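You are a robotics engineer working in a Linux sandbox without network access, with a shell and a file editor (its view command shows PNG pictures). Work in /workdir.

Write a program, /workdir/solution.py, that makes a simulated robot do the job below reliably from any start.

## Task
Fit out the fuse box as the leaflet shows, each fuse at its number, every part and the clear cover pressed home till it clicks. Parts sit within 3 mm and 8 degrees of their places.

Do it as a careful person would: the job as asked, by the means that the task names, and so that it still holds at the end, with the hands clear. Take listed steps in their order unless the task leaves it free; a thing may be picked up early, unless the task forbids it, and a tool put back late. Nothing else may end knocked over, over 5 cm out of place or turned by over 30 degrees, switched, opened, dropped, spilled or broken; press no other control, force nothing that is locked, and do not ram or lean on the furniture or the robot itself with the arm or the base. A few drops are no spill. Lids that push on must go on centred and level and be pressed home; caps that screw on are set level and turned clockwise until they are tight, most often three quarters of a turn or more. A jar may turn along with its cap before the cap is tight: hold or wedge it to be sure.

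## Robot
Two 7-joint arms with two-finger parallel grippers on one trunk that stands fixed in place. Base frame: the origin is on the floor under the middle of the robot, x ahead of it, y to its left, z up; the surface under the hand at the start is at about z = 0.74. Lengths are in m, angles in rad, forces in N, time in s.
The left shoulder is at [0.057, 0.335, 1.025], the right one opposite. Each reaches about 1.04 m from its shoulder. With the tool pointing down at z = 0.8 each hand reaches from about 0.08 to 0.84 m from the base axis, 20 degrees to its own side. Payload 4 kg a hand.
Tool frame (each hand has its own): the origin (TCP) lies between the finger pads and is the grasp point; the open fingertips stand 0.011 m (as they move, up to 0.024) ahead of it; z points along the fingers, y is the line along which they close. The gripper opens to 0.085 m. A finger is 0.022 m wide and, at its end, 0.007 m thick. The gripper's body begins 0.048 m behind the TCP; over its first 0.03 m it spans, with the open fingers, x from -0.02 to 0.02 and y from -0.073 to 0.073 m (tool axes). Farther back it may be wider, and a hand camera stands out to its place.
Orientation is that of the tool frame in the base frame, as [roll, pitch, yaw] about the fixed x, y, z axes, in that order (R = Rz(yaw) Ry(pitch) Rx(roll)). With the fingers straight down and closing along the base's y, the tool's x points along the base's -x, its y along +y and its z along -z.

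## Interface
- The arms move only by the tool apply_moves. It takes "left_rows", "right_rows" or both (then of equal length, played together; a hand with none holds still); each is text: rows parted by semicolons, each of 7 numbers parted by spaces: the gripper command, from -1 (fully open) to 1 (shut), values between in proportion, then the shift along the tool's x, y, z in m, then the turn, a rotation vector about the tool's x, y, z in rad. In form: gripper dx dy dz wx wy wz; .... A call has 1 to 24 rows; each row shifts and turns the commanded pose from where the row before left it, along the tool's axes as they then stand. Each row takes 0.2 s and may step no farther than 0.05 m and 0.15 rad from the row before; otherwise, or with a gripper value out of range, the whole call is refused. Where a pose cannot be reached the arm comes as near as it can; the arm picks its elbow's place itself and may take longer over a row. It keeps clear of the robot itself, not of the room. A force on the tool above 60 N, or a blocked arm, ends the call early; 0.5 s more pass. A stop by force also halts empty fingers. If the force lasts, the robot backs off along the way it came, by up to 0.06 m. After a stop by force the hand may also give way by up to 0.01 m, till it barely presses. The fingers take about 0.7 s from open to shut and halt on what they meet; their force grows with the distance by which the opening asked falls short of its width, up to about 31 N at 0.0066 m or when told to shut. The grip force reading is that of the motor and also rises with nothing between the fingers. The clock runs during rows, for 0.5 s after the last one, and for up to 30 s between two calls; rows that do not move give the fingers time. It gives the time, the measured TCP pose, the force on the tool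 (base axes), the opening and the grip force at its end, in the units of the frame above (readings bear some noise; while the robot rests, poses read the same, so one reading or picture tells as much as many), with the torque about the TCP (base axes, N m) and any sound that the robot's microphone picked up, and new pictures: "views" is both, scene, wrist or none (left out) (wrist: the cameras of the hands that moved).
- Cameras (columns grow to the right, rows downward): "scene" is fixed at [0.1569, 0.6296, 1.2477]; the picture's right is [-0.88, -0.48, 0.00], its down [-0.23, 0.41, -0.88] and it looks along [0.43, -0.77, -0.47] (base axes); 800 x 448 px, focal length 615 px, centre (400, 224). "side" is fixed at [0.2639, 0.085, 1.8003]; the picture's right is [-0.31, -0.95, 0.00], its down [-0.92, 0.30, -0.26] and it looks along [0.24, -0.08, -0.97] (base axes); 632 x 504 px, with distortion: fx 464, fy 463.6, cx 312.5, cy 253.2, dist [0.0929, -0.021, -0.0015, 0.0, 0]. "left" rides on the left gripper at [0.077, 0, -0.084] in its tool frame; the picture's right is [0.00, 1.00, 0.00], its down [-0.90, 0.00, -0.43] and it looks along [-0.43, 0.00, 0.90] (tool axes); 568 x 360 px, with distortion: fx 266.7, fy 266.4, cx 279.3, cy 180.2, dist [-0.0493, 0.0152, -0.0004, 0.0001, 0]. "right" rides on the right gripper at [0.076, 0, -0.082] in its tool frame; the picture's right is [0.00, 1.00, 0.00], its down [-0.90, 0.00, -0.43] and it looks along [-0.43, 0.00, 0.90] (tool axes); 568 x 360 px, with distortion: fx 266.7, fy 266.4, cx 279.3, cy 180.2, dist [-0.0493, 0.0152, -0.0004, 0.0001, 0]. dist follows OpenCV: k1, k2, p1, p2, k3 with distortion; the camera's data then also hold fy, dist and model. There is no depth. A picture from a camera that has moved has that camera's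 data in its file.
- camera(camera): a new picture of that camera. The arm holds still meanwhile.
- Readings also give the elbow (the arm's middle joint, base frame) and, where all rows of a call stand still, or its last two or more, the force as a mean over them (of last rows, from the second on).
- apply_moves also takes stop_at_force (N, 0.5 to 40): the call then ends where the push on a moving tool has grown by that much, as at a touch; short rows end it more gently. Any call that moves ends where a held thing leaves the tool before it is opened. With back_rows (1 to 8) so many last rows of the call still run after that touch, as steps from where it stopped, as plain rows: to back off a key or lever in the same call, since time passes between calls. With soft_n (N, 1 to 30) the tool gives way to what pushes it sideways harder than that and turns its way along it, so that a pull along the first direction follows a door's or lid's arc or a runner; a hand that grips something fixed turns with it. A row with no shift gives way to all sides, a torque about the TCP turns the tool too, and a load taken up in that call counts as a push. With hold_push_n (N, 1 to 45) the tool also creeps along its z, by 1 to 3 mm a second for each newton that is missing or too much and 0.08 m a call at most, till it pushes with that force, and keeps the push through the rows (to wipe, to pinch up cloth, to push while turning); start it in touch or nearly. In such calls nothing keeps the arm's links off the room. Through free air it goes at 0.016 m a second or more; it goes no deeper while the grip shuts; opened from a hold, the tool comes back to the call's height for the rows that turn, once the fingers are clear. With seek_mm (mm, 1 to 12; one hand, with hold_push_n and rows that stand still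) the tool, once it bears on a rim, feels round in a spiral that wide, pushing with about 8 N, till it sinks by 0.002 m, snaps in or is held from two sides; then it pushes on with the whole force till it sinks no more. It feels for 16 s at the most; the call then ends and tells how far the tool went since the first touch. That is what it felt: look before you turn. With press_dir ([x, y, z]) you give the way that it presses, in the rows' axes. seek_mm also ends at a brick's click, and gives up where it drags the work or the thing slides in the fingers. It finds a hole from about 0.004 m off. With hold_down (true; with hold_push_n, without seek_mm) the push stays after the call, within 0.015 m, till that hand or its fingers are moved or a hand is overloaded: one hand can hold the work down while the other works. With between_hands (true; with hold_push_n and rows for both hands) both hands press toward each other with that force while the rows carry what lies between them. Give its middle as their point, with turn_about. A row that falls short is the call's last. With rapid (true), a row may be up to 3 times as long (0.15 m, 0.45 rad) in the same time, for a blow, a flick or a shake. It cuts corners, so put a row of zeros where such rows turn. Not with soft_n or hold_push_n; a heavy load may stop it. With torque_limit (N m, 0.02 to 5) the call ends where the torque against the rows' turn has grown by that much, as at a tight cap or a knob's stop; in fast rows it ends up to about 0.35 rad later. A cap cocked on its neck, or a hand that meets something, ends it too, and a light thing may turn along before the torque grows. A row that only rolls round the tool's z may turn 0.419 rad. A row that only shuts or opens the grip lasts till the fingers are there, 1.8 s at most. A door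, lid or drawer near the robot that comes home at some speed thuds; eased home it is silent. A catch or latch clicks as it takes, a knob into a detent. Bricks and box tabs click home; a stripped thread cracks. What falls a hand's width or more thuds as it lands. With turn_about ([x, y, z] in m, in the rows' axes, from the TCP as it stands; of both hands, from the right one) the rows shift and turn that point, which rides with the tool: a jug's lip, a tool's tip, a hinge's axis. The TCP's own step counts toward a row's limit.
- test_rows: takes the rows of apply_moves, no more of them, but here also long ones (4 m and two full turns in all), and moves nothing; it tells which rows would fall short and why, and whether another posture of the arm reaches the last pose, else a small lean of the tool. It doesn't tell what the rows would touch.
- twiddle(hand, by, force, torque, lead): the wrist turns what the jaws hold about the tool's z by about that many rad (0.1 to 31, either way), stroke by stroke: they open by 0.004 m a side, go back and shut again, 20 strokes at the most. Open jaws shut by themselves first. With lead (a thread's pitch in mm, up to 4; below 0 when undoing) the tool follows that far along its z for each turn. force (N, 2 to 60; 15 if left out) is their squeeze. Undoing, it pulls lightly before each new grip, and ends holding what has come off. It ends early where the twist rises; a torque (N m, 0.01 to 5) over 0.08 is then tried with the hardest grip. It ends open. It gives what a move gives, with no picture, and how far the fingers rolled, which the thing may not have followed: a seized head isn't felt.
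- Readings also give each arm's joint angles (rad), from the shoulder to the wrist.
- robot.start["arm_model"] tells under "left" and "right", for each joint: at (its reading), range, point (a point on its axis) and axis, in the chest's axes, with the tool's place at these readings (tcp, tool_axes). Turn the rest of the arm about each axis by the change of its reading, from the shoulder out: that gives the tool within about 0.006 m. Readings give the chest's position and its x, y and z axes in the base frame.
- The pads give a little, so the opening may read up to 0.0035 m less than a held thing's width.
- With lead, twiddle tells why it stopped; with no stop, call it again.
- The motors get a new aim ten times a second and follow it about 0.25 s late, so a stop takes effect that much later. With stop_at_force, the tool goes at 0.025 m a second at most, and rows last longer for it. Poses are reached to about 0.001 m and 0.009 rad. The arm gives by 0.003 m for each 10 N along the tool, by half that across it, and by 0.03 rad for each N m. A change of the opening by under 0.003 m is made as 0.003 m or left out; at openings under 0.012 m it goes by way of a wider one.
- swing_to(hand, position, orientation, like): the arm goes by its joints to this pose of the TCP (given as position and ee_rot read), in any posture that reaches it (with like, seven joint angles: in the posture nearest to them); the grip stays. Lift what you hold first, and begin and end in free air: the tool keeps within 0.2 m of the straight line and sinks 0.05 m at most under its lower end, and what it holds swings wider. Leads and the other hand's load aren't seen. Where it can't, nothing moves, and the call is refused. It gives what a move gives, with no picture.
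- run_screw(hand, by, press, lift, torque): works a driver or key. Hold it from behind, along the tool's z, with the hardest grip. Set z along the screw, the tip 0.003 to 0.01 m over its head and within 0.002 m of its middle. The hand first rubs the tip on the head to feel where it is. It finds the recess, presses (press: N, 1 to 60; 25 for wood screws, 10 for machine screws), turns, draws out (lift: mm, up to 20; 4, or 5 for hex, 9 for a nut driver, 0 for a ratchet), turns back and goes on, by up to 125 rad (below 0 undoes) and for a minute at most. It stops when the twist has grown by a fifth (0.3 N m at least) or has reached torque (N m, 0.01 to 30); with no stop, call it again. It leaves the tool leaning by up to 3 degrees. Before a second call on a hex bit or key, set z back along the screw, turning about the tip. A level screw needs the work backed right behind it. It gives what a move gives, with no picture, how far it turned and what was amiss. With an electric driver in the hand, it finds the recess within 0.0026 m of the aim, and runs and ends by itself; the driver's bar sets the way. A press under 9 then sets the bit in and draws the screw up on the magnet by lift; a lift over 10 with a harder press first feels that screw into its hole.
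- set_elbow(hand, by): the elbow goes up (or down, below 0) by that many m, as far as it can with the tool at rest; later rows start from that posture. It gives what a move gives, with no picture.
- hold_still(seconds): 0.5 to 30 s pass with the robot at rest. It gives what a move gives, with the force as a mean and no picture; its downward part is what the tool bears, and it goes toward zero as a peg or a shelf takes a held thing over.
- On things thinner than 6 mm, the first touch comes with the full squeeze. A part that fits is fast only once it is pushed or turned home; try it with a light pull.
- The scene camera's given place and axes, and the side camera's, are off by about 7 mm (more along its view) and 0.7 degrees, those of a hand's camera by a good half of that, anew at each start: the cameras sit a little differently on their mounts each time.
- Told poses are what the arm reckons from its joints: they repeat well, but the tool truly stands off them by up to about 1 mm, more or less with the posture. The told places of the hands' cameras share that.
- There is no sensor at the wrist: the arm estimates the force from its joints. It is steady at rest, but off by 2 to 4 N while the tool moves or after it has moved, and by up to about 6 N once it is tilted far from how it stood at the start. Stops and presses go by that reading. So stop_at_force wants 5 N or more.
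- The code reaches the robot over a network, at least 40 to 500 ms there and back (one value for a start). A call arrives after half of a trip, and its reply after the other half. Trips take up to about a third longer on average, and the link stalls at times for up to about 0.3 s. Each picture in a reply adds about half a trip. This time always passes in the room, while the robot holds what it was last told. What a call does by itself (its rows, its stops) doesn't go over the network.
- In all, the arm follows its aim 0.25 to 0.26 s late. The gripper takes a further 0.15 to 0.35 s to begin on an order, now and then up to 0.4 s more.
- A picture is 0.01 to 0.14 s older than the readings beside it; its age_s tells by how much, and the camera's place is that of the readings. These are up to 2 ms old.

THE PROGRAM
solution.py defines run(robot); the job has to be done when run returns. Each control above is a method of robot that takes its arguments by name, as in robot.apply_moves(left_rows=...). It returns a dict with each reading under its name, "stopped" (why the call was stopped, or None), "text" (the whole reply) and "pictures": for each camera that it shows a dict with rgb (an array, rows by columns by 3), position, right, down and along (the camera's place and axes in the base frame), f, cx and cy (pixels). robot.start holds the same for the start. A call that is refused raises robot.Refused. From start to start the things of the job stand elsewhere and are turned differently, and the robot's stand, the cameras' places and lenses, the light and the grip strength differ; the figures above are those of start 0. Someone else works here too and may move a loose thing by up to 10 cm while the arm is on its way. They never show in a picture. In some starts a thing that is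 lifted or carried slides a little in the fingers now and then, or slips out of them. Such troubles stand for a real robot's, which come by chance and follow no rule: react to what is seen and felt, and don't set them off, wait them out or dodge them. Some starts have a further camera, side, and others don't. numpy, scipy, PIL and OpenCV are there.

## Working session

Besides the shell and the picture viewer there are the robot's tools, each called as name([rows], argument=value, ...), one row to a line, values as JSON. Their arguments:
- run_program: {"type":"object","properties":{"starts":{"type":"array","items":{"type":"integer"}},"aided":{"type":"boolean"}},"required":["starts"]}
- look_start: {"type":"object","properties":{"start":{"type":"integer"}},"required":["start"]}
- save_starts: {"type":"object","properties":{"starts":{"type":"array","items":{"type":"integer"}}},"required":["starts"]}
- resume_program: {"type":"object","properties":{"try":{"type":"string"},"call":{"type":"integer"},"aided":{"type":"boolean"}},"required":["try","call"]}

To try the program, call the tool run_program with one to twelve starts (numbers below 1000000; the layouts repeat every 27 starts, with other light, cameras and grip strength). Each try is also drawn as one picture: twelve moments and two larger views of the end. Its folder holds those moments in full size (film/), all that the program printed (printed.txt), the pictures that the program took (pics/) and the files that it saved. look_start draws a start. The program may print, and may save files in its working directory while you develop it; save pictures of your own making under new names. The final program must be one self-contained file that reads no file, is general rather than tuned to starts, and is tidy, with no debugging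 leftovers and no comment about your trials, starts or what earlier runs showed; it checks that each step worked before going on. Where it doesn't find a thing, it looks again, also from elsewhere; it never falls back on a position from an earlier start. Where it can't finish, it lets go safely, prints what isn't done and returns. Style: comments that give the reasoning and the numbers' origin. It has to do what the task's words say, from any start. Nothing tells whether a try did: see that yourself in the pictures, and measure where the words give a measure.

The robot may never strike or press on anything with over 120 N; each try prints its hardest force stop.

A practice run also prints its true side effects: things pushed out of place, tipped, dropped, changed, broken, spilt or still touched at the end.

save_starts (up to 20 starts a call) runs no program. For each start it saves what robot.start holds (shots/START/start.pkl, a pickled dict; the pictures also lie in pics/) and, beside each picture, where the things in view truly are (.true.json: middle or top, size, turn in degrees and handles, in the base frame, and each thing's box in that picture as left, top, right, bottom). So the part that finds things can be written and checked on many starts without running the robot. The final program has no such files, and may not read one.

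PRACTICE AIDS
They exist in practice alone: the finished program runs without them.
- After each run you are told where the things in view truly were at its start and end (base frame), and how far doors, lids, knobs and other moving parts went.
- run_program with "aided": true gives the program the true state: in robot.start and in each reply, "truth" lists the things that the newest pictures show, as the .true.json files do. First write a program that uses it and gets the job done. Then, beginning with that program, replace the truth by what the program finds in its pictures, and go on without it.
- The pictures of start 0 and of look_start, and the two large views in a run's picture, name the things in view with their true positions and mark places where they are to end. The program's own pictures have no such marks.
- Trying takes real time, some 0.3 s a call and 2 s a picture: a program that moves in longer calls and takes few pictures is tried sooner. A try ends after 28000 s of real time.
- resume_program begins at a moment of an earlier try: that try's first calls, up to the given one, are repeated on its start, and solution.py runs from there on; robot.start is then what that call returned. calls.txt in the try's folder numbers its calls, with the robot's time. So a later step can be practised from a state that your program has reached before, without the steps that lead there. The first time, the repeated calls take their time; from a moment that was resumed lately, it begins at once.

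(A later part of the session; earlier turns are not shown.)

```bash
cd /workdir; sed -n 268,328p src/h_work.py; cat src/a_base.py
```

```text
        if not taken:
            raise Setback("the other hand did not get hold of it")
        return taker

    def grope(self, kind, near, within):
        """Feels for a part that can't be seen against the box: the fingers shut over one free patch of it
        after another, nearest first. Lays down what they catch, and gives whether there was anything."""
        opening, bench = 0.065, self.bench
        # They shut along the two lanes of the case, and across each socket.
        lanes = frame(grid((-27, 33), np.arange(55, -150, -24), [-8]) * MM)
        sockets = frame(np.array([socket for _, socket, _ in STEPS[:-1]]) * MM, Z * np.pi / 2)
        patches = bench.box @ np.r_[sockets, lanes]
        distances = np.linalg.norm(patches[:, :2, 3] - near, axis=1)
        for patch in patches[distances.argsort()][:(distances < within).sum()]:
            for lean, hand in itertools.product((0, -20 * DEG, 20 * DEG), self.hands_for(patch[:3, 3])):
                tool = patch @ pointing_down((0, 0, 0), 0, lean) @ frame(-Z * tip_reach(0))
                tool, hand.asked = shifted(tool, Z * (2.5 * MM + PAD_HALF_WIDTH * abs(np.sin(lean)))), opening
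                if (finger_shape(opening, 0).gaps(tool, bench.furniture() + bench.clutter())[0] > 1.5 * MM
                        and self.arrive(hand, shifted(tool, Z * 0.045), [tool])):
                    break
            else:
                continue
            hand.move(opening=opening)
            if hand.move(tool, step=4 * MM, stop_at_force=6) or hand.pose[2, 3] < tool[2, 3] + 3 * MM:
                hand.move(opening=0)
                if hand.opening > NO_PART:      # how it is held isn't known, but it reaches little lower than the tips
                    hand.kind, hand.held = kind, inverse(hand.pose) @ patch @ resting(kind, FLAT, -kind.pin_length)
                    hand.taken_at = hand.pose
                    hand.draw_up(0.045)
                    self.lay_down(hand)
                    return True
            hand.rise(tool[2, 3] + 0.045 - hand.pose[2, 3])
        return False

    def stages(self, kind):
        """(cost, pose) of the free places before the box where the right hand could pick up such a part."""
        hand = self.right
        # The wrist is most at ease where the hand points a little away from the robot, rather than straight left.
        x, y, heading = grid(np.arange(-0.23, -0.1, 0.02), np.arange(-0.24, 0.4, 0.02), (-25, -15, -5, 3)).T
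        height = (kind.height if kind is COVER else kind.thickness) / 2
        axes = self.bench.box @ frame(np.c_[x, y, np.full(len(x), height - BOX_HEIGHT)], np.outer(heading * DEG, Z))
        poses = axes @ ready_pose(kind, (0, 0, 0), np.eye(4))
        tools = poses @ seating_grip(kind)
        things = self.bench.clutter() + self.bench.furniture()
        shape = finger_shape(kind.width + 2 * SIDE_ROOM, kind.width) + HAND_BODY
        room = np.minimum(shape.gaps(tools, things, 0.02), kind.shape.gaps(poses, things, 0.045) - 0.025)
        costs = (np.hypot(axes[:, 0, 3] - 0.42, axes[:, 1, 3] - 0.11) * 8 + np.abs(heading + 15) / 20
                 + (0.02 - room) * 100 + 2 * ~hand.in_reach(tools @ BACK_OFF, 0.015) + RANDOM.uniform(0, 0.3, len(x)))
        usable = (room > 3 * MM) & hand.in_reach(tools, 0.04) & hand.in_reach(tools @ BACK_OFF)
        return [(costs[k], axes[k]) for k in costs.argsort() if usable[k]]

    def lay_down(self, hand):
        """Lays the held part on a free place, and looks how it came to lie."""
        kind, shape, options = hand.kind, hand.shape(), []
        for (cost, stage), (effort, lean), turn in itertools.product(self.stages(kind)[:8], laying_leans(kind, hand.held),
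                                                                     (0, -90, 90, 180)):
            tool = pointing_down((0, 0, 0), 0, lean)
            pose = tool @ hand.held
            tool = stage @ frame(turn=Z * turn * DEG) @ inverse(frame(pose[:3, 3]) @ level_axes(pose)) @ tool
            bearing = finger_shape(hand.opening) + kind.shape.moved(hand.held)
            low = bearing.moved(tool).corners()[:, 2].min()
import functools
import itertools
import re

import cv2
import numpy as np
from scipy.ndimage import map_coordinates
from scipy.spatial.transform import Rotation

MM = 0.001
DEG = np.pi / 180
X, Y, Z = np.eye(3)


# ---------------------------------------------------------------- geometry

def frame(at=(0, 0, 0), turn=(0, 0, 0)):
    """A 4 x 4 pose from a place and a rotation vector, or many poses from many of them."""
    at, turn = np.broadcast_arrays(np.array(at, float), np.array(turn, float))
    pose = np.tile(np.eye(4), (*at.shape[:-1], 1, 1))
    pose[..., :3, :3] = Rotation.from_rotvec(turn.reshape(-1, 3).copy()).as_matrix().reshape(*at.shape, 3)
    pose[..., :3, 3] = at
    return pose


def inverse(pose):
    return np.linalg.inv(pose)


def place(pose, points):
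    return np.asarray(points) @ pose[:3, :3].T + pose[:3, 3]


def turn_of(pose):
    return Rotation.from_matrix(pose[:3, :3]).as_rotvec()


def shifted(pose, by):
    return frame(by) @ pose


def nudged(pose, step):
    """The pose after a small step in its own axes: three shifts in mm, three turns in mrad."""
    return pose @ frame(step[..., :3] * MM, step[..., 3:] * MM)


def apart(a, b):
    """Distance and angle between two poses."""
    return np.linalg.norm(a[:3, 3] - b[:3, 3]), np.linalg.norm(turn_of(inverse(a) @ b))


def between(a, b, share):
    pose = a @ frame(turn=turn_of(inverse(a) @ b) * share)
    pose[:3, 3] = a[:3, 3] + (b[:3, 3] - a[:3, 3]) * share
    return pose


def unit(vectors):
    return vectors / np.maximum(np.linalg.norm(vectors, axis=-1, keepdims=True), 1e-12)


def grid(*axes):
    """All combinations of the values, one to a row."""
    return np.array(list(itertools.product(*axes)), float)


def compass(count, first=0.0):
    """So many level directions, evenly all round."""
    angles = first + np.arange(count) * 2 * np.pi / count
    return np.c_[np.cos(angles), np.sin(angles), np.zeros(count)]


class Shape:
    """A set of cuboids: the poses of their middles and their half sizes."""

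    def __init__(self, poses=(), halves=()):
        self.poses, self.halves = np.reshape(poses, (-1, 4, 4)), np.reshape(halves, (-1, 3))

    @classmethod
    def spans(cls, *cuboids):
        """From the ranges of x, y and z of each cuboid, in mm."""
        low, high = np.moveaxis(np.sort(cuboids) * MM, -1, 0)
        return cls(frame((low + high) / 2), (high - low) / 2)

    def __add__(self, other):
        return Shape(np.r_[self.poses, other.poses], np.r_[self.halves, other.halves])

    def moved(self, pose):
        """The shape at this pose, or its copies at these poses."""
        poses = np.reshape(pose, (-1, 1, 4, 4))
        return type(self)(poses @ self.poses, np.tile(self.halves, (len(poses), 1)))

    def grown(self, by):
        return type(self)(self.poses, self.halves + by)

    def corners(self):
        local = grid(*[(-1, 1)] * 3) * self.halves[:, None]
        return (local @ self.poses[:, :3, :3].transpose(0, 2, 1) + self.poses[:, None, :3, 3]).reshape(-1, 3)

    def near(self, point, reach):
        """Those cuboids that come within about that reach of the point."""
        local = ((point - self.poses[:, None, :3, 3]) @ self.poses[:, :3, :3])[:, 0]
        keep = (np.abs(local) < self.halves + reach).all(1)
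        return Shape(self.poses[keep], self.halves[keep])

    def depths(self, eye, rays):
        """How far along each ray from the eye each cuboid begins (infinite where the ray misses it)."""
        turns = self.poses[:, :3, :3].transpose(0, 2, 1)
        start = np.float32(turns @ (eye - self.poses[:, :3, 3])[..., None])
        ways = (np.float32(turns).reshape(-1, 3) @ np.float32(rays).T).reshape(len(turns), 3, len(rays))
        enter, leave = self.crossings(start, ways + np.float32(1e-12), np.float32(self.halves[..., None]))
        return np.where((enter < leave) & (leave > 0), enter, np.inf)

    @staticmethod
    def crossings(start, ways, halves):
        middle, half = -start / ways, np.abs(halves / ways)
        return (middle - half).max(1), (middle + half).min(1)

    def hides(self, points, eye):
        """Whether the shape stands between the eye and each point."""
        return (self.depths(eye, points - eye) < 1).any(0)

    def gaps(self, poses, other, far=0.03):
        """For each pose of this shape its gap to the other, up to far; below 0 where they overlap.
        It is the widest gap along the 15 axes that can part two cuboids."""
        own = self.moved(poses)
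        reach, other_reach = ((np.abs(s.poses[:, :3, :3]) @ s.halves[..., None])[..., 0] for s in (own, other))
        offsets = other.poses[:, :3, 3] - own.poses[:, None, :3, 3]
        i, j = np.nonzero((np.abs(offsets) < reach[:, None] + other_reach + far).all(-1))
        back = own.poses[i, :3, :3].transpose(0, 2, 1)
        turn, t = back @ other.poses[j, :3, :3], back @ offsets[i, j][..., None]
        a, b, size = own.halves[i][:, :, None], other.halves[j][:, None], np.abs(turn)
        p, q = [1, 2, 0], [2, 0, 1]
        faces = np.abs(t) - a - (size * b).sum(2, keepdims=True)
        other_faces = np.abs((t * turn).sum(1, keepdims=True)) - b - (size * a).sum(1, keepdims=True)
        edges = (np.abs(t[:, q] * turn[:, p] - t[:, p] * turn[:, q]) - a[:, p] * size[:, q] - a[:, q] * size[:, p]
                 - b[..., p] * size[..., q] - b[..., q] * size[..., p])
        edges = np.where(size < 0.999, edges / np.sqrt(np.maximum(1 - turn ** 2, 1e-6)), -np.inf)
        gaps = np.full(len(own.poses) // len(self.poses), far)
        np.minimum.at(gaps, i // len(self.poses), np.maximum(np.maximum(faces, other_faces), edges).max((1, 2)))
        return gaps


class Can(Shape):
    """Cylinders round the z axes of the cuboids. Only rays tell them from cuboids."""

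    @staticmethod
    def crossings(start, ways, halves):
        enter, leave = Shape.crossings(start[:, 2:], ways[:, 2:], halves[:, 2:])
        speed = (ways[:, :2] ** 2).sum(1)
        middle = -(start[:, :2] * ways[:, :2]).sum(1) / speed
        half = np.sqrt(np.maximum(middle ** 2 - ((start[:, :2] ** 2).sum(1) - halves[:, 0] ** 2) / speed, 0))
        return np.maximum(enter, middle - half), np.minimum(leave, middle + half)


class Mirror(Can):
    """Shiny cylinders, of which only those places count that throw a ray back upward."""

    def depths(self, eye, rays):
        depths = super().depths(eye, rays)
        cans, hits = np.nonzero(np.isfinite(depths))
        ways, axes = rays[hits], self.poses[cans, :3, 2]
        spots = eye + ways * depths[cans, hits, None] - self.poses[cans, :3, 3]
        normals = unit(spots - axes * (spots * axes).sum(1, keepdims=True))
        downward = ways[:, 2] < 2 * normals[:, 2] * (ways * normals).sum(1)
        depths[cans[downward], hits[downward]] = np.inf
        return depths
```

```bash
cd /workdir; cat src/b_hand.py
```

```text
# ---------------------------------------------------------------- the robot

FULL_OPENING = 0.085
ROW_SHIFT, ROW_TURN = 0.048, 0.148      # just inside the limits of one row
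WRIST_TO_TCP, ARM_REACH = 0.3095, (0.30, 0.722)      # from the arm model; the reach is shoulder to wrist
CAMERA = frame((0.0765, 0, -0.083), -Y * 25.5 * DEG)     # in the tool frame; its z is the line of sight
PAD_HALF_WIDTH, TIP_THICKNESS = 0.011, 0.007
SAG = 65 * DEG      # left to itself, the arm may swing its elbow down; at some 110 degrees it meets the table
NO_PART = 2 * MM        # no part is this thin, wherever it is held
# Pressing down, the arm gives by 0.6 mm for each newton, and also yields away from its shoulder by
# 0.27 of that. A push that is steered as much toward the shoulder puts no side load on the part.
GIVE, STEER = 0.6 * MM, 0.27


def pointing_down(at, yaw=0.0, lean=0.0):
    """A tool pose. Yaw 0 has the camera on the robot's side; a lean above 0 tips the hand toward
    its camera, so that the camera sinks."""
    return frame(at, Z * yaw) @ frame(turn=Y * (np.pi - lean))


def looking_at(target, distance, yaw, lean):
    """The tool pose whose camera has the target in the middle of its picture."""
    tool = pointing_down((0, 0, 0), yaw, lean)
    return shifted(tool, target - place(tool @ CAMERA, Z * distance))


def tip_reach(opening):
    """How far the fingertips stand ahead of the TCP. Each finger rides on a 57.5 mm link, which
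    gives the 11 mm (open) and 24 mm (shut) of the data sheet."""
    return np.sqrt(0.0575 ** 2 - (opening / 2 - 0.0056) ** 2) - 0.033


def finger_shape(opening, narrowest=None):
    """The room that the fingers take between two openings, measured in pictures from the other hand."""
    narrowest = opening if narrowest is None else narrowest
    inner, outer, tip = narrowest / 2 / MM, opening / 2 / MM, tip_reach(narrowest) / MM
    links = [(11, 0, 7.5, -38, 0), (8, 7, 13, -38, -5), (14, 0, 14, -55, -28), (18, 0, 34, -65, -40)]
    return Shape.spans(*[((-x, x), (side * (inner + y0), side * (outer + y1)), (tip + z0, tip + z1))
                         for x, y0, y1, z0, z1 in links for side in (-1, 1)],
                       *[((-20, 20), (side * inner, side * 75), (-95, tip - 62)) for side in (-1, 1)])


PALM = Shape.spans(((-20, 20), (-42, 42), (-100, -48)))
HAND_BODY = PALM + Shape.spans(((-38, 38), (-38, 38), (-310, -98)),     # wrist
                               ((-57, -30), (-18, 18), (-120, -79)),    # plug
                               ((38, 82), (-46, 46), (-163, -138)),     # the arm's own sensor head
                               ((61, 99), (-20, 20), (-117, -83)))      # camera


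def tipping(pose, way):
    """The least turn that brings the tool to point this way."""
    axis = np.cross(pose[:3, 2], way)
    return unit(axis) * np.arctan2(np.linalg.norm(axis), pose[:3, 2] @ way)


def raised(pose, height, upright):
    """The pose lifted to that height, if it is lower, and if asked tipped to point straight down."""
    middle = pose[:3, 3]
    return frame(np.maximum(middle, (-9, -9, height)), tipping(pose, -Z) * upright) @ shifted(pose, -middle)


def sweep(a, b, long_way=False):
    """Poses a row apart from a to b: the TCP goes straight while the tool tips over and rolls."""
    tip = tipping(a, b[:3, 2])
    roll = turn_of(inverse(frame(turn=tip) @ a) @ b)[2]
    roll -= long_way * np.copysign(2 * np.pi, roll)
    count = int(max(np.hypot(roll, np.linalg.norm(tip)) / ROW_TURN, apart(a, b)[0] / ROW_SHIFT) * 1.01 + 0.999)
    shares = np.arange(1, count + 1)[:, None] / count
    poses = frame(turn=tip * shares) @ a @ frame(turn=Z * roll * shares)
    poses[:, :3, 3] = a[:3, 3] + (b[:3, 3] - a[:3, 3]) * shares
    return list(poses)


class Arm:
    """An arm's joints. They may take many postures for one pose of the tool, and which one they end
    in depends on the way there, so each way is played through beforehand."""

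    EASY = np.array([-0.43, 0.3, 0, 1.7, 0, 1.14, 0])       # turned outward, elbow up, tool down, all stops far

    def __init__(self, model, chest):
        self.readings, self.points = np.array(model["at"]), np.add(model["point"], chest)
        self.axes, (self.low, self.high) = unit(np.array(model["axis"])), np.transpose(model["range"])
        self.tool = frame(np.add(model["tcp"], chest), turn_of(np.transpose(model["tool_axes"])))

    def posed(self, joints):
        """The tool's pose, its Jacobian, and how far the elbow has swung off the top of its circle."""
        turns = frame(self.points, self.axes * (joints - self.readings)[:, None]) @ frame(-self.points)
        links = np.array(list(itertools.accumulate(turns, np.matmul)))
        axes, points = ((links[:, :3, :3] @ vectors[..., None])[..., 0] for vectors in (self.axes, self.points))
        tool, points = links[-1] @ self.tool, points + links[:, :3, 3]
        shoulder, elbow, wrist = points[1::2]
        sag = np.arccos(np.clip(np.dot(*unit(np.cross(wrist - shoulder, [elbow - shoulder, Z]))), -1, 1))
        return tool, np.c_[np.cross(axes, tool[:3, 3] - points), axes].T, sag

    def after(self, joints, path, most_sag=SAG):
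        """The joints at the path's end, if they move as little as they can, like the robot's.
        None where they fall behind or the elbow sinks too low."""
        for goal in path:
            for _ in range(3):
                tool, jacobian, sag = self.posed(joints)
                miss, free = np.r_[goal[:3, 3] - tool[:3, 3], turn_of(goal @ inverse(tool))], np.ones(7, bool)
                for _ in range(2):      # a joint at its stop leaves the work to the others
                    usable = jacobian * free
                    aim = joints + usable.T @ np.linalg.solve(usable @ usable.T + 0.02 ** 2 * np.eye(6), miss)
                    free &= (self.low < aim) & (aim < self.high)
                joints = np.clip(aim, self.low, self.high)
            if np.linalg.norm(miss) > 0.02 or sag > most_sag:
                return None
        return joints

    def strain(self, joints, *paths):
        """How near to their stops (some 3 rad away) the joints end on each of these paths in turn."""
        total = 0
        for path in paths:
            joints = self.after(joints, path)
            if joints is None:
                return np.inf
            total += (((joints - self.EASY) / 3) ** 4).sum()
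        return total


class Setback(Exception):
    """A step did not work out and has to start over. Where a part was lost, its kind and place are given."""

    def __init__(self, message, lost=None):
        super().__init__(message)
        self.lost = lost


class Hand:
    """One arm with its gripper and camera."""

    def __init__(self, robot, name):
        self.robot, self.name = robot, name
        self.side = 1 if name == "left" else -1
        self.shoulder = np.array([0.057, 0.335 * self.side, 1.025])
        self.arm = Arm(robot.start["arm_model"][name], robot.start["chest position"])
        self.rest = self.arm.posed(Arm.EASY)[0]     # clear of the other arm's work
        self.bias = np.zeros(3)         # by how much this arm's reckoning differs from the right one's
        self.mount = np.zeros(6)        # the camera's true pose against its told one
        self.asked = FULL_OPENING
        self.kind, self.held = None, None       # what it holds, and the pose of that in the tool frame
        self.taken_at = None            # the tool's pose when it took hold of that
        self.clicked = False            # a catch was heard to take, and not heard to let go since
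        self.pops = []                  # where it was when a catch was heard to let go
        self.lead = np.zeros(3)         # how far a push has left the commanded pose ahead of the true one
        self.read(robot.start)

    def read(self, reply):
        self.reply = reply
        self.pose = frame(reply[self.name + "_position"] - self.bias,
                          Rotation.from_euler("xyz", reply[self.name + "_ee_rot"]).as_rotvec())
        self.opening, self.joints = reply[self.name + "_gripper_width"], np.array(reply[self.name + "_joint angles"])
        for sound in re.findall(r"snap|pop", " ".join(re.findall(r"heard:.*", reply["text"]))):
            self.clicked = sound == "snap"
            self.pops += [self.pose[:3, 3]] * (sound == "pop")

    def order(self, control, **arguments):
        """Calls one of the robot's controls, and sees whether the hand still holds what it held."""
        try:
            self.read(getattr(self.robot, control)(**arguments))
        except self.robot.Refused as refusal:
            raise Setback(f"the {self.name} arm refused: {refusal}") from refusal
        if self.kind and (self.opening < NO_PART or "left the tool" in str(self.reply["stopped"])):
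            lost, self.kind, self.held = (self.kind, (self.pose @ self.held)[:3, 3]), None, None
            raise Setback("it slipped out of the fingers", lost)

    def shape(self):
        if self.kind:
            return finger_shape(self.opening) + HAND_BODY + self.kind.shape.moved(self.held)
        return finger_shape(max(self.opening, self.asked), min(self.opening, self.asked)) + HAND_BODY

    def in_reach(self, poses, margin=0.0):
        span = np.linalg.norm(poses[..., :3, 3] - poses[..., :3, 2] * WRIST_TO_TCP - self.shoulder, axis=-1)
        return (ARM_REACH[0] + margin < span) & (span < ARM_REACH[1] - margin)

    def rows(self, poses):
        """The rows that lead from the measured pose through these poses."""
        grip = np.clip(1 - 2 * self.asked / FULL_OPENING, -1, 1)
        steps = inverse(np.array([self.pose, *poses[:-1]])) @ poses
        return [" ".join(f"{value:.6f}" for value in (grip, *step[:3, 3], *turn_of(step))) for step in steps]

    def move(self, *goals, opening=None, step=ROW_SHIFT, **options):
        """Goes through the goals in straight lines. Gives False where a touch that was asked for ended it."""
        self.asked = self.asked if opening is None else min(opening, FULL_OPENING)
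        poses = [self.pose]
        for goal in goals or [self.pose]:
            last = poses[-1]
            count = int(max(np.divide(apart(last, goal), (step, ROW_TURN)))) + 1
            poses += [between(last, goal, (k + 1) / count) for k in range(count)]
        rows = self.rows(poses[1:])
        for first in range(0, len(rows), 24):
            self.order("apply_moves", **{self.name + "_rows": "; ".join(rows[first:first + 24])}, **options)
            if self.reply["stopped"]:
                self.lead = np.zeros(3)
                if not options:
                    raise Setback(f"the {self.name} arm stopped: {self.reply['stopped']}")
                return False
        return True

    def rise(self, by):
        """Goes straight up. After a push, the commanded pose first comes back to the true one."""
        eased, self.lead = shifted(self.pose, -self.lead), np.zeros(3)
        self.move(eased, shifted(eased, Z * by))

    def let_go(self, rise):
        self.kind = self.held = None
        self.move(opening=self.opening + 2 * 4 * MM)
        self.rise(rise)

    def draw_up(self, by):
        """Lifts what it holds. A part that is wedged in is worked to and fro along its blades, which walks
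        it out by 0.3 mm a stroke. The pull stays light for long, since a weak grip slides from 14 N on."""
        bottom = self.pose[2, 3]
        if not self.move(shifted(self.pose, Z * 0.012), step=2.5 * MM, stop_at_force=11):
            way = 0.012 * (self.pose @ self.held)[:3, 0] * (1, 1, 0)       # the arm gives, so this is some 15 N
            for force, stroke in [(10, 0 * way)] + [(force, way) for force in [10] * 12 + [14, 14, 20, 28, 35]]:
                self.move(*[shifted(self.pose, side * stroke) for side in (1, 1, 1, -1, -1, -1) * 3 + (0,)],
                          hold_push_n=force, press_dir=self.pose[2, :3].tolist())
                if self.pose[2, 3] > bottom + 0.014:
                    break
            else:
                self.let_go(by)
                raise Setback("it is wedged in")
        self.rise(max(0, bottom + by - self.pose[2, 3]))

    def touch_down(self, tool, *on_the_way, farther=5 * MM):
        """Sinks to the pose and a little farther, till the fingertips or what they hold meet something:
        a touch gives the height more exactly than the arm's reckoning does. Gives whether it got that low."""
        for _ in range(3):      # friction in the joints may pass for a touch
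            self.move(*on_the_way, shifted(tool, -Z * farther), step=2 * MM, stop_at_force=6)
            if self.pose[2, 3] < tool[2, 3] + 2 * MM:
                break
        return self.pose[2, 3] < tool[2, 3] + 3.5 * MM

    def push(self, force, *goals, steer=STEER):
        """Presses down with this force, on the spot or along the goals."""
        way = unit(-Z + steer * unit((self.shoulder - self.pose[:3, 3]) * (1, 1, 0)))
        self.lead = way * force * GIVE
        self.move(*(goals or [self.pose] * 6), step=2.5 * MM, hold_push_n=force,
                  press_dir=(way @ self.pose[:3, :3]).tolist())

    def can_follow(self, path):
        """Asks the robot whether its joints allow the path."""
        picks = np.unique(np.linspace(0, len(path) - 1, 24).round().astype(int))
        rows = "; ".join(self.rows([path[k] for k in picks]))
        return "every row is in reach" in self.robot.test_rows(**{self.name + "_rows": rows})["text"]

    def paths(self, goal, obstacles):
        """Ways to the goal that clear the obstacles, each as low as it can be. The tool may roll either way
        round, and may stand upright in between, which leads the wrist back out of a backward bend."""
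        shape = self.shape()
        # The arm lags and cuts corners, so it gets 20 mm of room wherever its ends have as much.
        room = shape.gaps([self.pose, goal], obstacles, 0.021).min() - MM
        leaning = max(self.pose[2, 2], goal[2, 2]) > -np.cos(35 * DEG)
        for upright, long_way in itertools.product({False, leaning}, (False, True)):
            for height in (0, 0.84, 0.88, 0.93, 1.0)[int(upright):]:
                up, over = (raised(pose, height, upright) for pose in (self.pose, goal))
                path = sweep(self.pose, up) + sweep(up, over, long_way) + sweep(over, goal) or [goal]
                if shape.gaps(path, obstacles, 0.021).min() >= room:
                    yield path
                    break

    def reach(self, goal, obstacles, then=()):
        """Takes the easiest clear path that the joints allow, with the poses that are to follow it.
        Gives whether the hand arrived."""
        if not self.in_reach(np.array([goal, *then])).all():
            return False
        if self.arm.posed(self.joints)[2] > SAG:
            self.untwist()
        plans = [(self.arm.strain(self.joints, path, then) + len(path) / 50, path)
                 for path in self.paths(goal, obstacles)]
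        for cost, path in sorted(plans, key=lambda plan: plan[0]):
            if cost < np.inf and self.can_follow([*path, *then]):
                # The robot may move its joints otherwise than foreseen, so the rest is played through anew.
                while path and self.arm.after(self.joints, path, SAG + 15 * DEG) is not None:
                    self.move(*path[:16])
                    path = path[16:]
                return self.at(goal)
        return False

    def at(self, goal):
        distance, angle = apart(self.pose, goal)
        return distance < 0.012 and angle < 0.06

    def untwist(self):
        """Swings to its resting place in the easy posture, from a height that clears all on the table.
        The robot refuses swings that stray far from the straight line, so it goes in stages."""
        if not self.at(self.rest):
            self.move(shifted(self.pose, (-0.05, 0, max(0, 1.0 - self.pose[2, 3]))))
        stages = int(np.abs(self.joints - Arm.EASY).max() / 1.2) + 1
        for joints in np.linspace(self.joints, Arm.EASY, stages + 1)[1:]:
            tool = self.arm.posed(joints)[0]
            self.order("swing_to", hand=self.name, position=tool[:3, 3].tolist(), like=joints.tolist(),
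                       orientation=Rotation.from_matrix(tool[:3, :3]).as_euler("xyz").tolist())

    def park(self, obstacles):
        """Goes to its resting place, and untwists the arm where that has wound itself up."""
        there = self.at(self.rest) or self.reach(self.rest, obstacles)
        if not there or np.abs(self.joints - Arm.EASY).max() > 0.5:
            self.untwist()

    def look(self):
        return View(self.robot.camera(camera=self.name)["pictures"][self.name], self)
```

```bash
cd /workdir; cat src/d_box.py src/f_bench.py src/g_grips.py
```

```text
# ---------------------------------------------------------------- the fuse box

# Sizes in mm, measured in close pictures. The box's frame has its origin in the middle of the top
# of the fuse block, x toward the relays and y toward the 30 A end.
TABLE, BOX_HEIGHT = 0.74, 31 * MM
SLACK = [0.4, 0.4, 0.4, 1, 1, 1]
FUSE_SLOTS = [(0, 56 - 16 * k, 0) for k in range(8)]
RELAY_SOCKETS = [(68, 56 - 36 * k, 6) for k in range(4)]
FLASHER_SLOT, IGNITER_SOCKET, DIODE_SLOT = (68, -94, 2), (36, -146, 5), (0, -98, 0)
PLATE = Shape.spans(((-39, 111), (-192, 108), (-31, -21)))
# Each socket: the middle of its top, and the half sizes of its outside and of its hole.
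SOCKETS = ([((0, 0, 0), (12.35, 64.35), None)] + [(at, None, (8.5, 1.7)) for at in FUSE_SLOTS]
           + [(at, (14.65, 10.9), (12.0, 8.35)) for at in RELAY_SOCKETS]
           + [(FLASHER_SLOT, (15.35, 15.35), (9.9, 1.65)), (IGNITER_SOCKET, (21.3, 12.3), (15.9, 7.3)),
              (DIODE_SLOT, (12.35, 8.3), (8.5, 1.7))])
BOX_EDGES = Edges([row for at, *halves in SOCKETS for half, sign in zip(halves, (1, -1)) if half
                   for row in Edges.rim(*at, *half, sign)])


def spot_box(view, near=None):
    """How well the box's pattern of grey sockets on black shows in the picture, and at what pose."""
    pitch = 1.5
    xs, ys = np.arange(-16, 90, pitch), np.arange(-165, 75, pitch)
    pattern = np.zeros((len(xs), len(ys)), np.float32)
    for (x, y, _), *halves in SOCKETS:
        for half, shade in zip(halves, (1, 0)):
            if half:
                pattern[np.ix_(np.abs(xs - x) < half[0], np.abs(ys - y) < half[1])] = shade
    if near is None:
        near, margin, yaws = frame(view.on_level(view.centre, TABLE + BOX_HEIGHT)[0]), 180, np.arange(-12, 13, 3)
    else:
        margin, yaws = 36, (-1.5, 0, 1.5)
    rows, columns = (np.arange(span[0] - margin, span[-1] + margin, pitch) * MM for span in (xs, ys))
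    finds = []
    # Several heights are tried, since the camera may sit 15 mm off along its line of sight.
    for yaw, rise in grid(yaws, np.arange(-16, 25, 8)):
        plane = near @ frame(Z * rise * MM, Z * yaw * DEG)
        grey = np.log(view.plan(np.float32(view.rgb.min(-1)), plane, rows, columns) + 8)
        _, match, _, (column, row) = cv2.minMaxLoc(cv2.matchTemplate(grey, pattern, cv2.TM_CCOEFF_NORMED))
        finds.append((match, plane @ frame(np.array([row * pitch - margin, column * pitch - margin, -3]) * MM)))
    return max(finds, key=lambda find: find[0])


def box_edges(view, pose, screen=Shape()):
    return BOX_EDGES.only(view.sees(place(pose, BOX_EDGES.points), screen))


def calibrate(hand, views, rough):
    """Finds the box's pose and the camera's true place on the hand from views all round the box.
    Gives the box's pose, or None where too few views fitted."""
    step, good = np.zeros(6), []
    for view in views:
        # Each view is first made to fit by itself; what all have in common then goes to the mount.
        error = inverse(view.pose) @ rough @ inverse(spot_box(view, rough)[1]) @ view.pose
        view.slack[:] = np.r_[error[:3, 3], turn_of(error)] / MM
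        share, = adjust(lambda: [(view, lambda: rough, box_edges(view, rough))], [view.slack], [[30] * 6],
                        (5, 4, 3, 2, 1.5))
        if share > 0.6:
            good.append(view)
    if len(good) < 4:
        return None
    adjust(lambda: [(view, lambda: nudged(rough, step), box_edges(view, rough)) for view in good],
           [hand.mount, step, *[view.slack for view in good]],
           [[5, 5, 8, 10, 10, 10], [30, 30, 1, 1, 1, 50], *[SLACK] * len(good)], (1.5, 1.5, 1.5))
    return nudged(rough, step)


def rod(a, b, radius):
    """A round rod from a to b, in mm, as two crossed bars."""
    a, b = np.array([a, b]) * MM
    along = unit(b - a)
    across, pose = unit(np.cross(Z, along)), frame((a + b) / 2)
    pose[:3, :3] = np.transpose([along, across, np.cross(along, across)])
    half = np.linalg.norm(b - a) / 2 + 3 * MM
    return Shape([pose] * 2, [(half, radius * MM, radius * MM / 2), (half, radius * MM / 2, radius * MM)])


# What is bolted down round the box: four wooden racks (x, half width, y from and to, top), their
# feet and bolts, and the cable.
RACK_SPANS = [(-19, 16, 168, 328, -17), (81, 16, 168, 328, -17), (-19, 18, -452, -272, -16), (81, 22, -452, -272, -13.5)]
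RACKS = Shape.spans(*[((x - half, x + half), (a - foot, b + foot), (-31, -27.5 if foot else top))
                      for x, half, a, b, top in RACK_SPANS for foot in (0, 20)])
BOLTS = Shape.spans(*[((x - 6, x + 6), (y - 6, y + 6), (-31, -23))
                      for x, _, a, b, _ in RACK_SPANS for y in (a - 10, b + 10)],
                    *[((x - 6, x + 6), (y - 6, y + 6), (-21, -16.5)) for x in (-28, 100) for y in (-181, 97)])
CABLE_PATH = [(67, -164, -14), (67, -198, -14), (80, -209, -17), (100, -217, -23), (139, -217, -24)]
GROMMET = Shape.spans(((-13.5, 13.5), (-5.6, 5.6), (0, 4))).moved(
    frame(np.array([139, -217, -31]) * MM, np.outer((0, 45, 90, 135), Z * DEG)))      # a disc, as an octagon
CABLE = sum((rod(a, b, 6.5) for a, b in zip(CABLE_PATH, CABLE_PATH[1:])), GROMMET)
CASE = Shape.spans(((-31.5, 96), (-167, 80), (-21, -8)))
BLOCKS = Shape.spans(*[((x - half[0], x + half[0]), (y - half[1], y + half[1]), (-8, z))
                       for (x, y, z), half, _ in SOCKETS if half])
TABLE_TOP = Shape.spans(((-400, 600), (-900, 900), (-90, -31)))
TABLE_AREA = Shape.spans(((-345, 600), (-655, 570), (-31, 60)))      # the room over the table, short of its edges
HARDWARE = PLATE + CASE + BLOCKS + BOLTS + CABLE
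# The colours that the box itself shows: the case, what is on it, and the plate's rim round it.
LABELS = Shape.spans(*[((x - 4, x + 4), ys, (-9, -8)) for x, ys in ((-23, (-111, 62)), (45, (-106, 71)), (4, (-155, -137)))])
RIM = Shape.spans(*[(xs, (-192, 108), (-31, -21)) for xs in ((-39, -31), (95, 111))],
                  *[((-39, 111), ys, (-31, -21)) for ys in ((-192, -166), (79, 108))])
BOX_LOOKS = [(CASE, ["black"]), (BLOCKS + BOLTS + CABLE, NEUTRAL), (RIM, ["blue", "black", "grey"])]


# ---------------------------------------------------------------- the bench

LEAFLET_WIDTH, LEAFLET_HEIGHT, LEAFLET_LEAN = 0.424, 0.30, 25 * DEG
# The leaflet's steps in order: what goes in, the middle of its socket's top, and how far above
# that the part's foot is when it is home (mm).
STEPS = [*zip((BLACK_RELAY, WHITE_RELAY, WHITE_RELAY, BLACK_RELAY), RELAY_SOCKETS, [-4.4] * 4),
         (FLASHER, FLASHER_SLOT, 0.7), (IGNITER, IGNITER_SOCKET, 2), (DIODE, DIODE_SLOT, 2),
         *zip((FUSES[amps] for amps in (30, 15, 10, 5, 20, 10, 3, 15)), FUSE_SLOTS, [0.7] * 8),
         (COVER, (0, 0, 0), -6.5)]


class Step:
    """A step of the leaflet: what goes in, and the pose at which that is home."""

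    def __init__(self, kind, home):
        self.kind, self.home = kind, home
        self.done, self.attempts = False, 0
        self.blocked = False    # something was felt to lie on the socket
        self.grip = None        # while a part is left in the socket unchecked: the tool's pose, and the part's in it


class Bench:
    """All that is known of the table: the box with what is in it, the leaflet and the loose parts."""

    def __init__(self, box):
        self.box, self.table = box, box[2, 3] - BOX_HEIGHT
        self.leaflet, self.loose = Shape(), []
        self.steps = [Step(kind, box @ frame(np.array(socket) * MM + Z * (foot * MM + kind.height / 2)))
                      for kind, socket, foot in STEPS]

    @property
    def seated(self):
        return [step for step in self.steps if step.done]

    @property
    def unseated(self):
        """The kind of each part that is still to go in."""
        return [step.kind for step in self.steps if not step.done]

    def tick(self, step):
        step.done = True
        self.loose = [part for part in self.loose if part.kind in self.unseated]

    def furniture(self):
        """All that stays in place on the table."""
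        parts = (step.kind.body.moved(step.home) for step in self.seated)
        return sum(parts, (HARDWARE + RACKS).moved(self.box)) + self.leaflet

    def fixtures(self):
        return self.furniture() + TABLE_TOP.moved(self.box)

    def clutter(self, *but):
        return sum((part.shape() for part in self.loose if part not in but), Shape())

    def rivals(self, part):
        """The guesses that claim this one's place, itself included."""
        return [other for other in self.loose if other is part or part.overlaps(other)]

    def lookalikes(self, view, colour):
        """The known things that may show this colour."""
        known = [(shape.moved(self.box), colours) for shape, colours in BOX_LOOKS]
        known += [(step.kind.body.moved(step.home), step.kind.colours | NEUTRAL) for step in self.seated]
        return sum((shape for shape, colours in known if colour in colours), view.fingers + self.leaflet).grown(1.2 * MM)

    def find_leaflet(self, views):
        """Finds its lower edge: the longest straight line behind the box where wood gives way to paper."""
        xs, ys = np.arange(self.box[0, 3] + 0.125, 1.05, 2 * MM), np.arange(-0.7, 0.7, 4 * MM)
        points = []
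        for view in views:
            wood, paper = (view.plan(view.shows(names), frame(Z * TABLE), xs, ys) > 0.5
                           for names in (dict(wood=1), dict(white=1, grey=1)))
            rows, columns = np.nonzero(wood[:-4] & paper[2:-2] & paper[4:])
            edge = np.c_[xs[rows + 1], ys[columns], np.full(len(rows), TABLE)]
            points.append(edge[view.sees(edge)])
        points, lines = np.concatenate(points), []
        for yaw in np.arange(-30, 30, 0.5) * DEG:
            local = place(frame(turn=-Z * yaw), points)
            counts, bounds = np.histogram(local[:, 0], np.arange(0.3, 1.4, 4 * MM))
            lines.append((counts.max(), yaw, local[np.abs(local[:, 0] - bounds[counts.argmax()] - 2 * MM) < 4 * MM]))
        count, yaw, line = max(lines, key=lambda entry: entry[0])
        if count < 50:
            return False
        # Of the points on that line, those of the leaflet are the most that its width can span.
        along = np.sort(line[:, 1])
        ends = np.searchsorted(along, along + LEAFLET_WIDTH + 4 * MM)
        first = (ends - np.arange(len(along))).argmax()
        a, b = along[first], along[ends[first] - 1]
        foot = frame(turn=Z * yaw) @ frame((np.median(line[:, 0]), (a + b) / 2, TABLE))
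        half = max(LEAFLET_WIDTH - (b - a) / 2, LEAFLET_WIDTH / 2) + 3 * MM
        # It stands like a tent, so all that is behind its face counts as solid.
        face = foot @ frame(turn=Y * LEAFLET_LEAN) @ frame((0.11, 0, LEAFLET_HEIGHT / 2))
        self.leaflet = Shape(face, (0.11, half, LEAFLET_HEIGHT / 2))
        return True

    def blobs(self, view, wanted):
        """The kind and place of each patch in the view that has a kind's colour, about its size
        and, but for the wanted kind, wood round it."""
        pitch = 2 * MM
        xs, ys = (np.arange(-0.3, 0.3, pitch) + at for at in view.eye[:2])
        points = np.stack(np.meshgrid(xs, ys, TABLE, indexing="ij"), -1)[:, :, 0]
        spots = np.float32(view.pixels(points))
        inside = ((spots > 1) & (spots < view.size - 2)).all(-1)
        plans = {name: cv2.remap(view.shows({name: 1}), spots, None, cv2.INTER_LINEAR) * inside for name in view.materials}
        wood = plans.pop("wood")
        for name, plan in plans.items():
            shown = plan > 0.05
            plan[shown] *= ~self.lookalikes(view, name).grown(MM).hides(points[shown], view.eye)
        for kind in dict.fromkeys(self.unseated):
            colour = sum(plans[name] * weight for name, weight in kind.colours.items())
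            core = np.ones((int(kind.size.min() * 0.45 / pitch) + 1,) * 2)
            _, labels, stats, centres = cv2.connectedComponentsWithStats(
                cv2.morphologyEx(np.uint8(colour > 0.42), cv2.MORPH_OPEN, core))
            faces = np.prod(kind.size) / kind.size
            areas = stats[:, cv2.CC_STAT_AREA] * pitch ** 2
            least = faces.max() if kind is COVER or kind is FLASHER else faces.min()
            for label in np.flatnonzero((0.35 * least < areas) & (areas < 2 * faces.sum())):
                patch = labels == label
                near, far = (cv2.dilate(np.uint8(patch), np.ones((size, size))) for size in (5, 15))
                on_wood = kind is wanted or wood[far > near].mean() > 0.2
                if colour[patch].mean() - 2 * colour[far > near].mean() < 0.45 or not on_wood:
                    continue
                column, row = centres[label]
                ray = np.array([[xs[0] + row * pitch, ys[0] + column * pitch, TABLE]]) - view.eye
                raised = self.fixtures().moved(frame(Z * max(kind.size.min() / 2, 5 * MM)))
                middle = view.eye + ray[0] * raised.depths(view.eye, ray).min(initial=1)
                if view.faces(middle) and TABLE_AREA.moved(self.box).near(middle, 0).poses.size:
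                    yield kind, middle

    def notice(self, views, but=None, wanted=None):
        """Brings the list of loose parts up to date with these views. A wanted kind may also claim
        what has passed for another kind so far; a close look has to settle that."""
        for part in [part for part in self.loose if part is not but]:
            sights = [Sight(view, part.kind, part.middle, self) for view in views if view.faces(part.middle)]
            area, quality = part.standing_out(sights) if sights else (0, 1)
            if area > 0.6 * part.area and quality < 0.4:
                self.loose.remove(part)

        def claims(kind):
            return [part for part in self.loose if kind is not wanted or part.kind is kind or part.inspected]

        found = []
        blobs = [(view, kind, middle) for view in views for kind, middle in self.blobs(view, wanted)]
        for view, kind, middle in sorted(blobs, key=lambda blob: blob[0].rating(blob[2])):
            known = claims(kind) + [part for part in found if part.kind is kind and part.quality > PLAUSIBLE]
            if not any(part.shape().near(middle, 4 * MM).poses.size or part.shape().hides(middle[None], view.eye)[0]
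                       for part in known):
                found.append(Part(kind, middle, views, self))
        # Where two guesses claim one patch, the one that explains more of it wins.
        for part in sorted(found, key=lambda part: -part.score):
            if part.quality > PLAUSIBLE and not any(map(part.overlaps, claims(part.kind))):
                if any(map(part.overlaps, self.loose)):
                    part.doubt()
                self.loose.append(part)

    def settle(self, part, views):
        """Replaces a guess by what these close views show in its place. Gives that part, or None."""
        claims = {kind: part.middle for group in LOOKALIKES if part.kind in group for kind in group if kind in self.unseated}
        claims |= {rival.kind: rival.middle for rival in [*self.rivals(part), part]}
        claims = {kind: middle for kind, middle in claims.items() if any(view.faces(middle) for view in views)}
        self.loose.remove(part)
        if part.kind not in claims:
            return None
        guesses = [Part(kind, middle, views, self) for kind, middle in claims.items() if len(claims) > 1] or [part]
        kind = max(guesses, key=lambda guess: (guess.quality > PLAUSIBLE, guess.score)).kind
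        found = Part(kind, claims[kind], views, self, careful=True)
        if found.quality > PLAUSIBLE and np.linalg.norm((found.middle - claims[kind])[:2]) < 1.3 * kind.radius:
            self.loose = [other for other in self.loose if not found.overlaps(other)] + [found]
        else:
            found = None
        self.notice(views, found)
        return found


# ---------------------------------------------------------------- ways to grip

# The parts lie on their sides and go in upright. The hand can lean about 60 degrees with its camera
# on top before it meets the table, so it picks at 60 and is left with 30 for putting in.
SEATING_LEAN = 30 * DEG
BACK_OFF = frame(-Z * 0.055)        # from here the grasp point is in the middle of the hand's picture
SIDE_ROOM = 6 * MM                  # between each open finger and the part


def seating_grip(kind):
    """The tool's pose in the frame of a part that is to be put in. For a part that lies with its y
    axis down, one corner of each fingertip is on the table."""
    tool = pointing_down((0, 0, 0), np.pi / 2, 0 if kind is COVER else SEATING_LEAN)
    corner = np.array([0, PAD_HALF_WIDTH if kind is COVER else kind.thickness / 2, kind.grip - kind.height / 2])
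    return shifted(tool, corner - place(tool, (-PAD_HALF_WIDTH, 0, tip_reach(kind.width))))


def ready_pose(kind, middle, axes):
    """A part's pose as seating_grip wants it, from its middle and its level axes."""
    return frame(middle) @ axes @ (UPRIGHT if kind is COVER else FLAT @ HALF_TURN)


def cant(kind, poses):
    """How far each pose is tilted from lying flat or, for the cover, from standing."""
    up = poses[..., 2, :3]
    level = up[..., 2] if kind is COVER else np.hypot(up[..., 0], up[..., 1]) if kind is FLASHER else np.abs(up[..., 1])
    return np.arccos(np.clip(level, -1, 1))


def laying_leans(kind, held):
    """(cost, lean) for the two best leans of the hand for putting down what it holds like this.
    A part that is let go within 45 degrees of flat topples flat."""
    leans = np.arange(-60, 46, 2.5)
    cants = cant(kind, frame(turn=np.outer(np.pi - leans * DEG, Y)) @ held) / DEG
    costs = np.where(cants < 45, cants / 10, 7) + np.abs(leans) / 30
    gentle = np.where(np.abs(leans) <= max(0, abs(leans[costs.argmin()]) - 20), costs, np.inf)
    return [(costs[k], leans[k] * DEG) for k in {costs.argmin(), gentle.argmin()}]


def roll_of(part):
    """The least turn about its axis that would bring the round flasher's blades level; 0 for other parts."""
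    return (np.arctan2(-part.pose[2, 0], part.pose[2, 1]) + np.pi / 2) % np.pi - np.pi / 2 if part.kind is FLASHER else 0


def level_pose(part):
    return part.pose @ frame(turn=Z * roll_of(part))


def holds(part, hand, failed):
    """For each direction from which the hand could pinch two opposite faces of the part: the costs
    and the tool's poses for several places and depths, the part's width, and its span between the fingers."""
    kind, pose = part.kind, level_pose(part)
    cloud = place(pose, kind.cloud)
    low, high = np.sort(kind.body.moved(pose).corners()[:, 2])[[0, -1]]
    # The fingertips go down to the body's lowest point, or less far: 22 mm of pad, or two thirds of a tall part.
    asides, lifts = grid(np.array([0, -4, 4, -8, 8, -11, 11]) * MM, np.array([0.3, 1.5, 3, 5, 8, 12]) * MM).T
    levels = max(low, high - max(0.022, 0.64 * (high - low))) + lifts
    care = 1 + len(failed)
    for axis, flip in itertools.product(range(3), (-1, 1)):
        across = flip * pose[:3, axis]
        along = cloud @ across
        width, faces = np.ptp(along), [cloud[side * along > (side * along).max() - 0.1 * MM] for side in (-1, 1)]
        if abs(across[2]) > 0.72 or width > FULL_OPENING - 3 * SIDE_ROOM:
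            continue
        down, upright = unit(across * across[2] - Z), frame(part.middle)
        upright[:3, :3] = np.transpose([np.cross(across, down), across, down])
        for lean in (0, -20, 20, -40, 40):
            square = upright @ frame(turn=Y * lean * DEG)
            effort = min(laying_leans(kind, inverse(square) @ pose))[0] / care + abs(lean) / 60 + (axis == 2)
            # Beside a wall or far out, the hand may have to come askew. The squeeze then turns the part.
            for skew, tilt in grid((0, -18, 18, -35, 35), (0, -12, 12)):
                tool = frame(part.middle, Z * skew * DEG) @ shifted(square, -part.middle) @ frame(turn=X * tilt * DEG)
                spans = place(inverse(tool), kind.shape.moved(pose).corners())[:, 1]
                if not hand.in_reach(tool, -0.01) or np.ptp(spans) > FULL_OPENING - 2 * SIDE_ROOM:
                    continue
                ends = spans.min() - 2 * SIDE_ROOM, spans.max() + 2 * SIDE_ROOM
                tips = place(tool, grid((-PAD_HALF_WIDTH, PAD_HALF_WIDTH), ends, [0]))
                depths = (levels - tips[:, 2].min() - asides * tool[2, 0]) / tool[2, 2]
                # A good grip has much of each face under its pad, and evenly about the part's middle.
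                shares, offset = 1, 0
                for x, _, z in (place(inverse(tool), face).T for face in faces):
                    inside = (np.abs(x - asides[:, None]) < PAD_HALF_WIDTH) & (z < depths[:, None] - 0.5 * MM)
                    shares = np.minimum(shares, inside.mean(1) * max(1, np.ptp(x) / (2 * PAD_HALF_WIDTH)))
                    offset = offset + inside @ x / np.maximum(inside.sum(1), 1) / 2
                again = sum(abs(old[:3, 1] @ tool[:3, 1]) > 0.9 and old[:3, 2] @ tool[:3, 2] > 0.96 for old in failed)
                costs = (np.interp(shares, (0.1, 0.35, 1), (9, 3.3, 0)) + np.abs(offset) / (4 * MM)
                         + effort + abs(skew) / 14 + abs(tilt) / 8 + 2 * again / care)
                tools = tool @ frame(np.c_[asides, np.full(len(asides), sum(ends) / 2), depths - tip_reach(width)])
                fit = ((shares > (0.6 if kind is FLASHER else 0.45 if axis == 2 else 0.12))
                       & hand.in_reach(tools, 3 * MM) & hand.in_reach(tools @ BACK_OFF, 3 * MM))
                if fit.any():
                    yield costs[fit], tools[fit], width, np.ptp(spans)


def fetching_grips(part, hand, obstacles, failed):
    """(cost, tool pose, opening) of the best grips that are clear of the obstacles, cheapest first.
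    Those that are like one of the failed tool poses cost more, and with each failure here a firm hold
    and room for the fingers count for more against an easy way to lay the part down."""
    near, grips = obstacles.near(part.middle, 0.3), []
    failed = [old for old in failed if np.linalg.norm(old[:3, 3] - part.middle) < 0.05]
    for costs, tools, width, span in sorted(holds(part, hand, failed), key=lambda hold: hold[0].min()):
        if len(grips) == 16 and costs.min() > grips[-1][0]:
            break
        best = (np.inf,)
        # Room between the fingers and the part, room round the fingers (mm), and the cost of having so little.
        for inside, outside, narrow in ((6, 4, 0), (4.5, 2.5, 0.6), (3, 1.5, 1.6), (2, 0.5, 3.2)):
            opening, narrow = span + 2 * inside * MM, narrow * (1 + len(failed) / 2)
            shape = finger_shape(opening, width).grown(np.array([outside, outside, 0]) * MM) + HAND_BODY.grown(2 * MM)
            totals = np.where(shape.gaps(tools, near, MM) > 0, costs + narrow, np.inf)
            best = min(best, (totals.min(), tools[totals.argmin()], opening), key=lambda grip: grip[0])
            if best[0] < costs.min() + narrow + 0.6:
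                break
        if np.isfinite(best[0]):
            grips = sorted([*grips, best], key=lambda grip: grip[0])[:16]
    return grips
```

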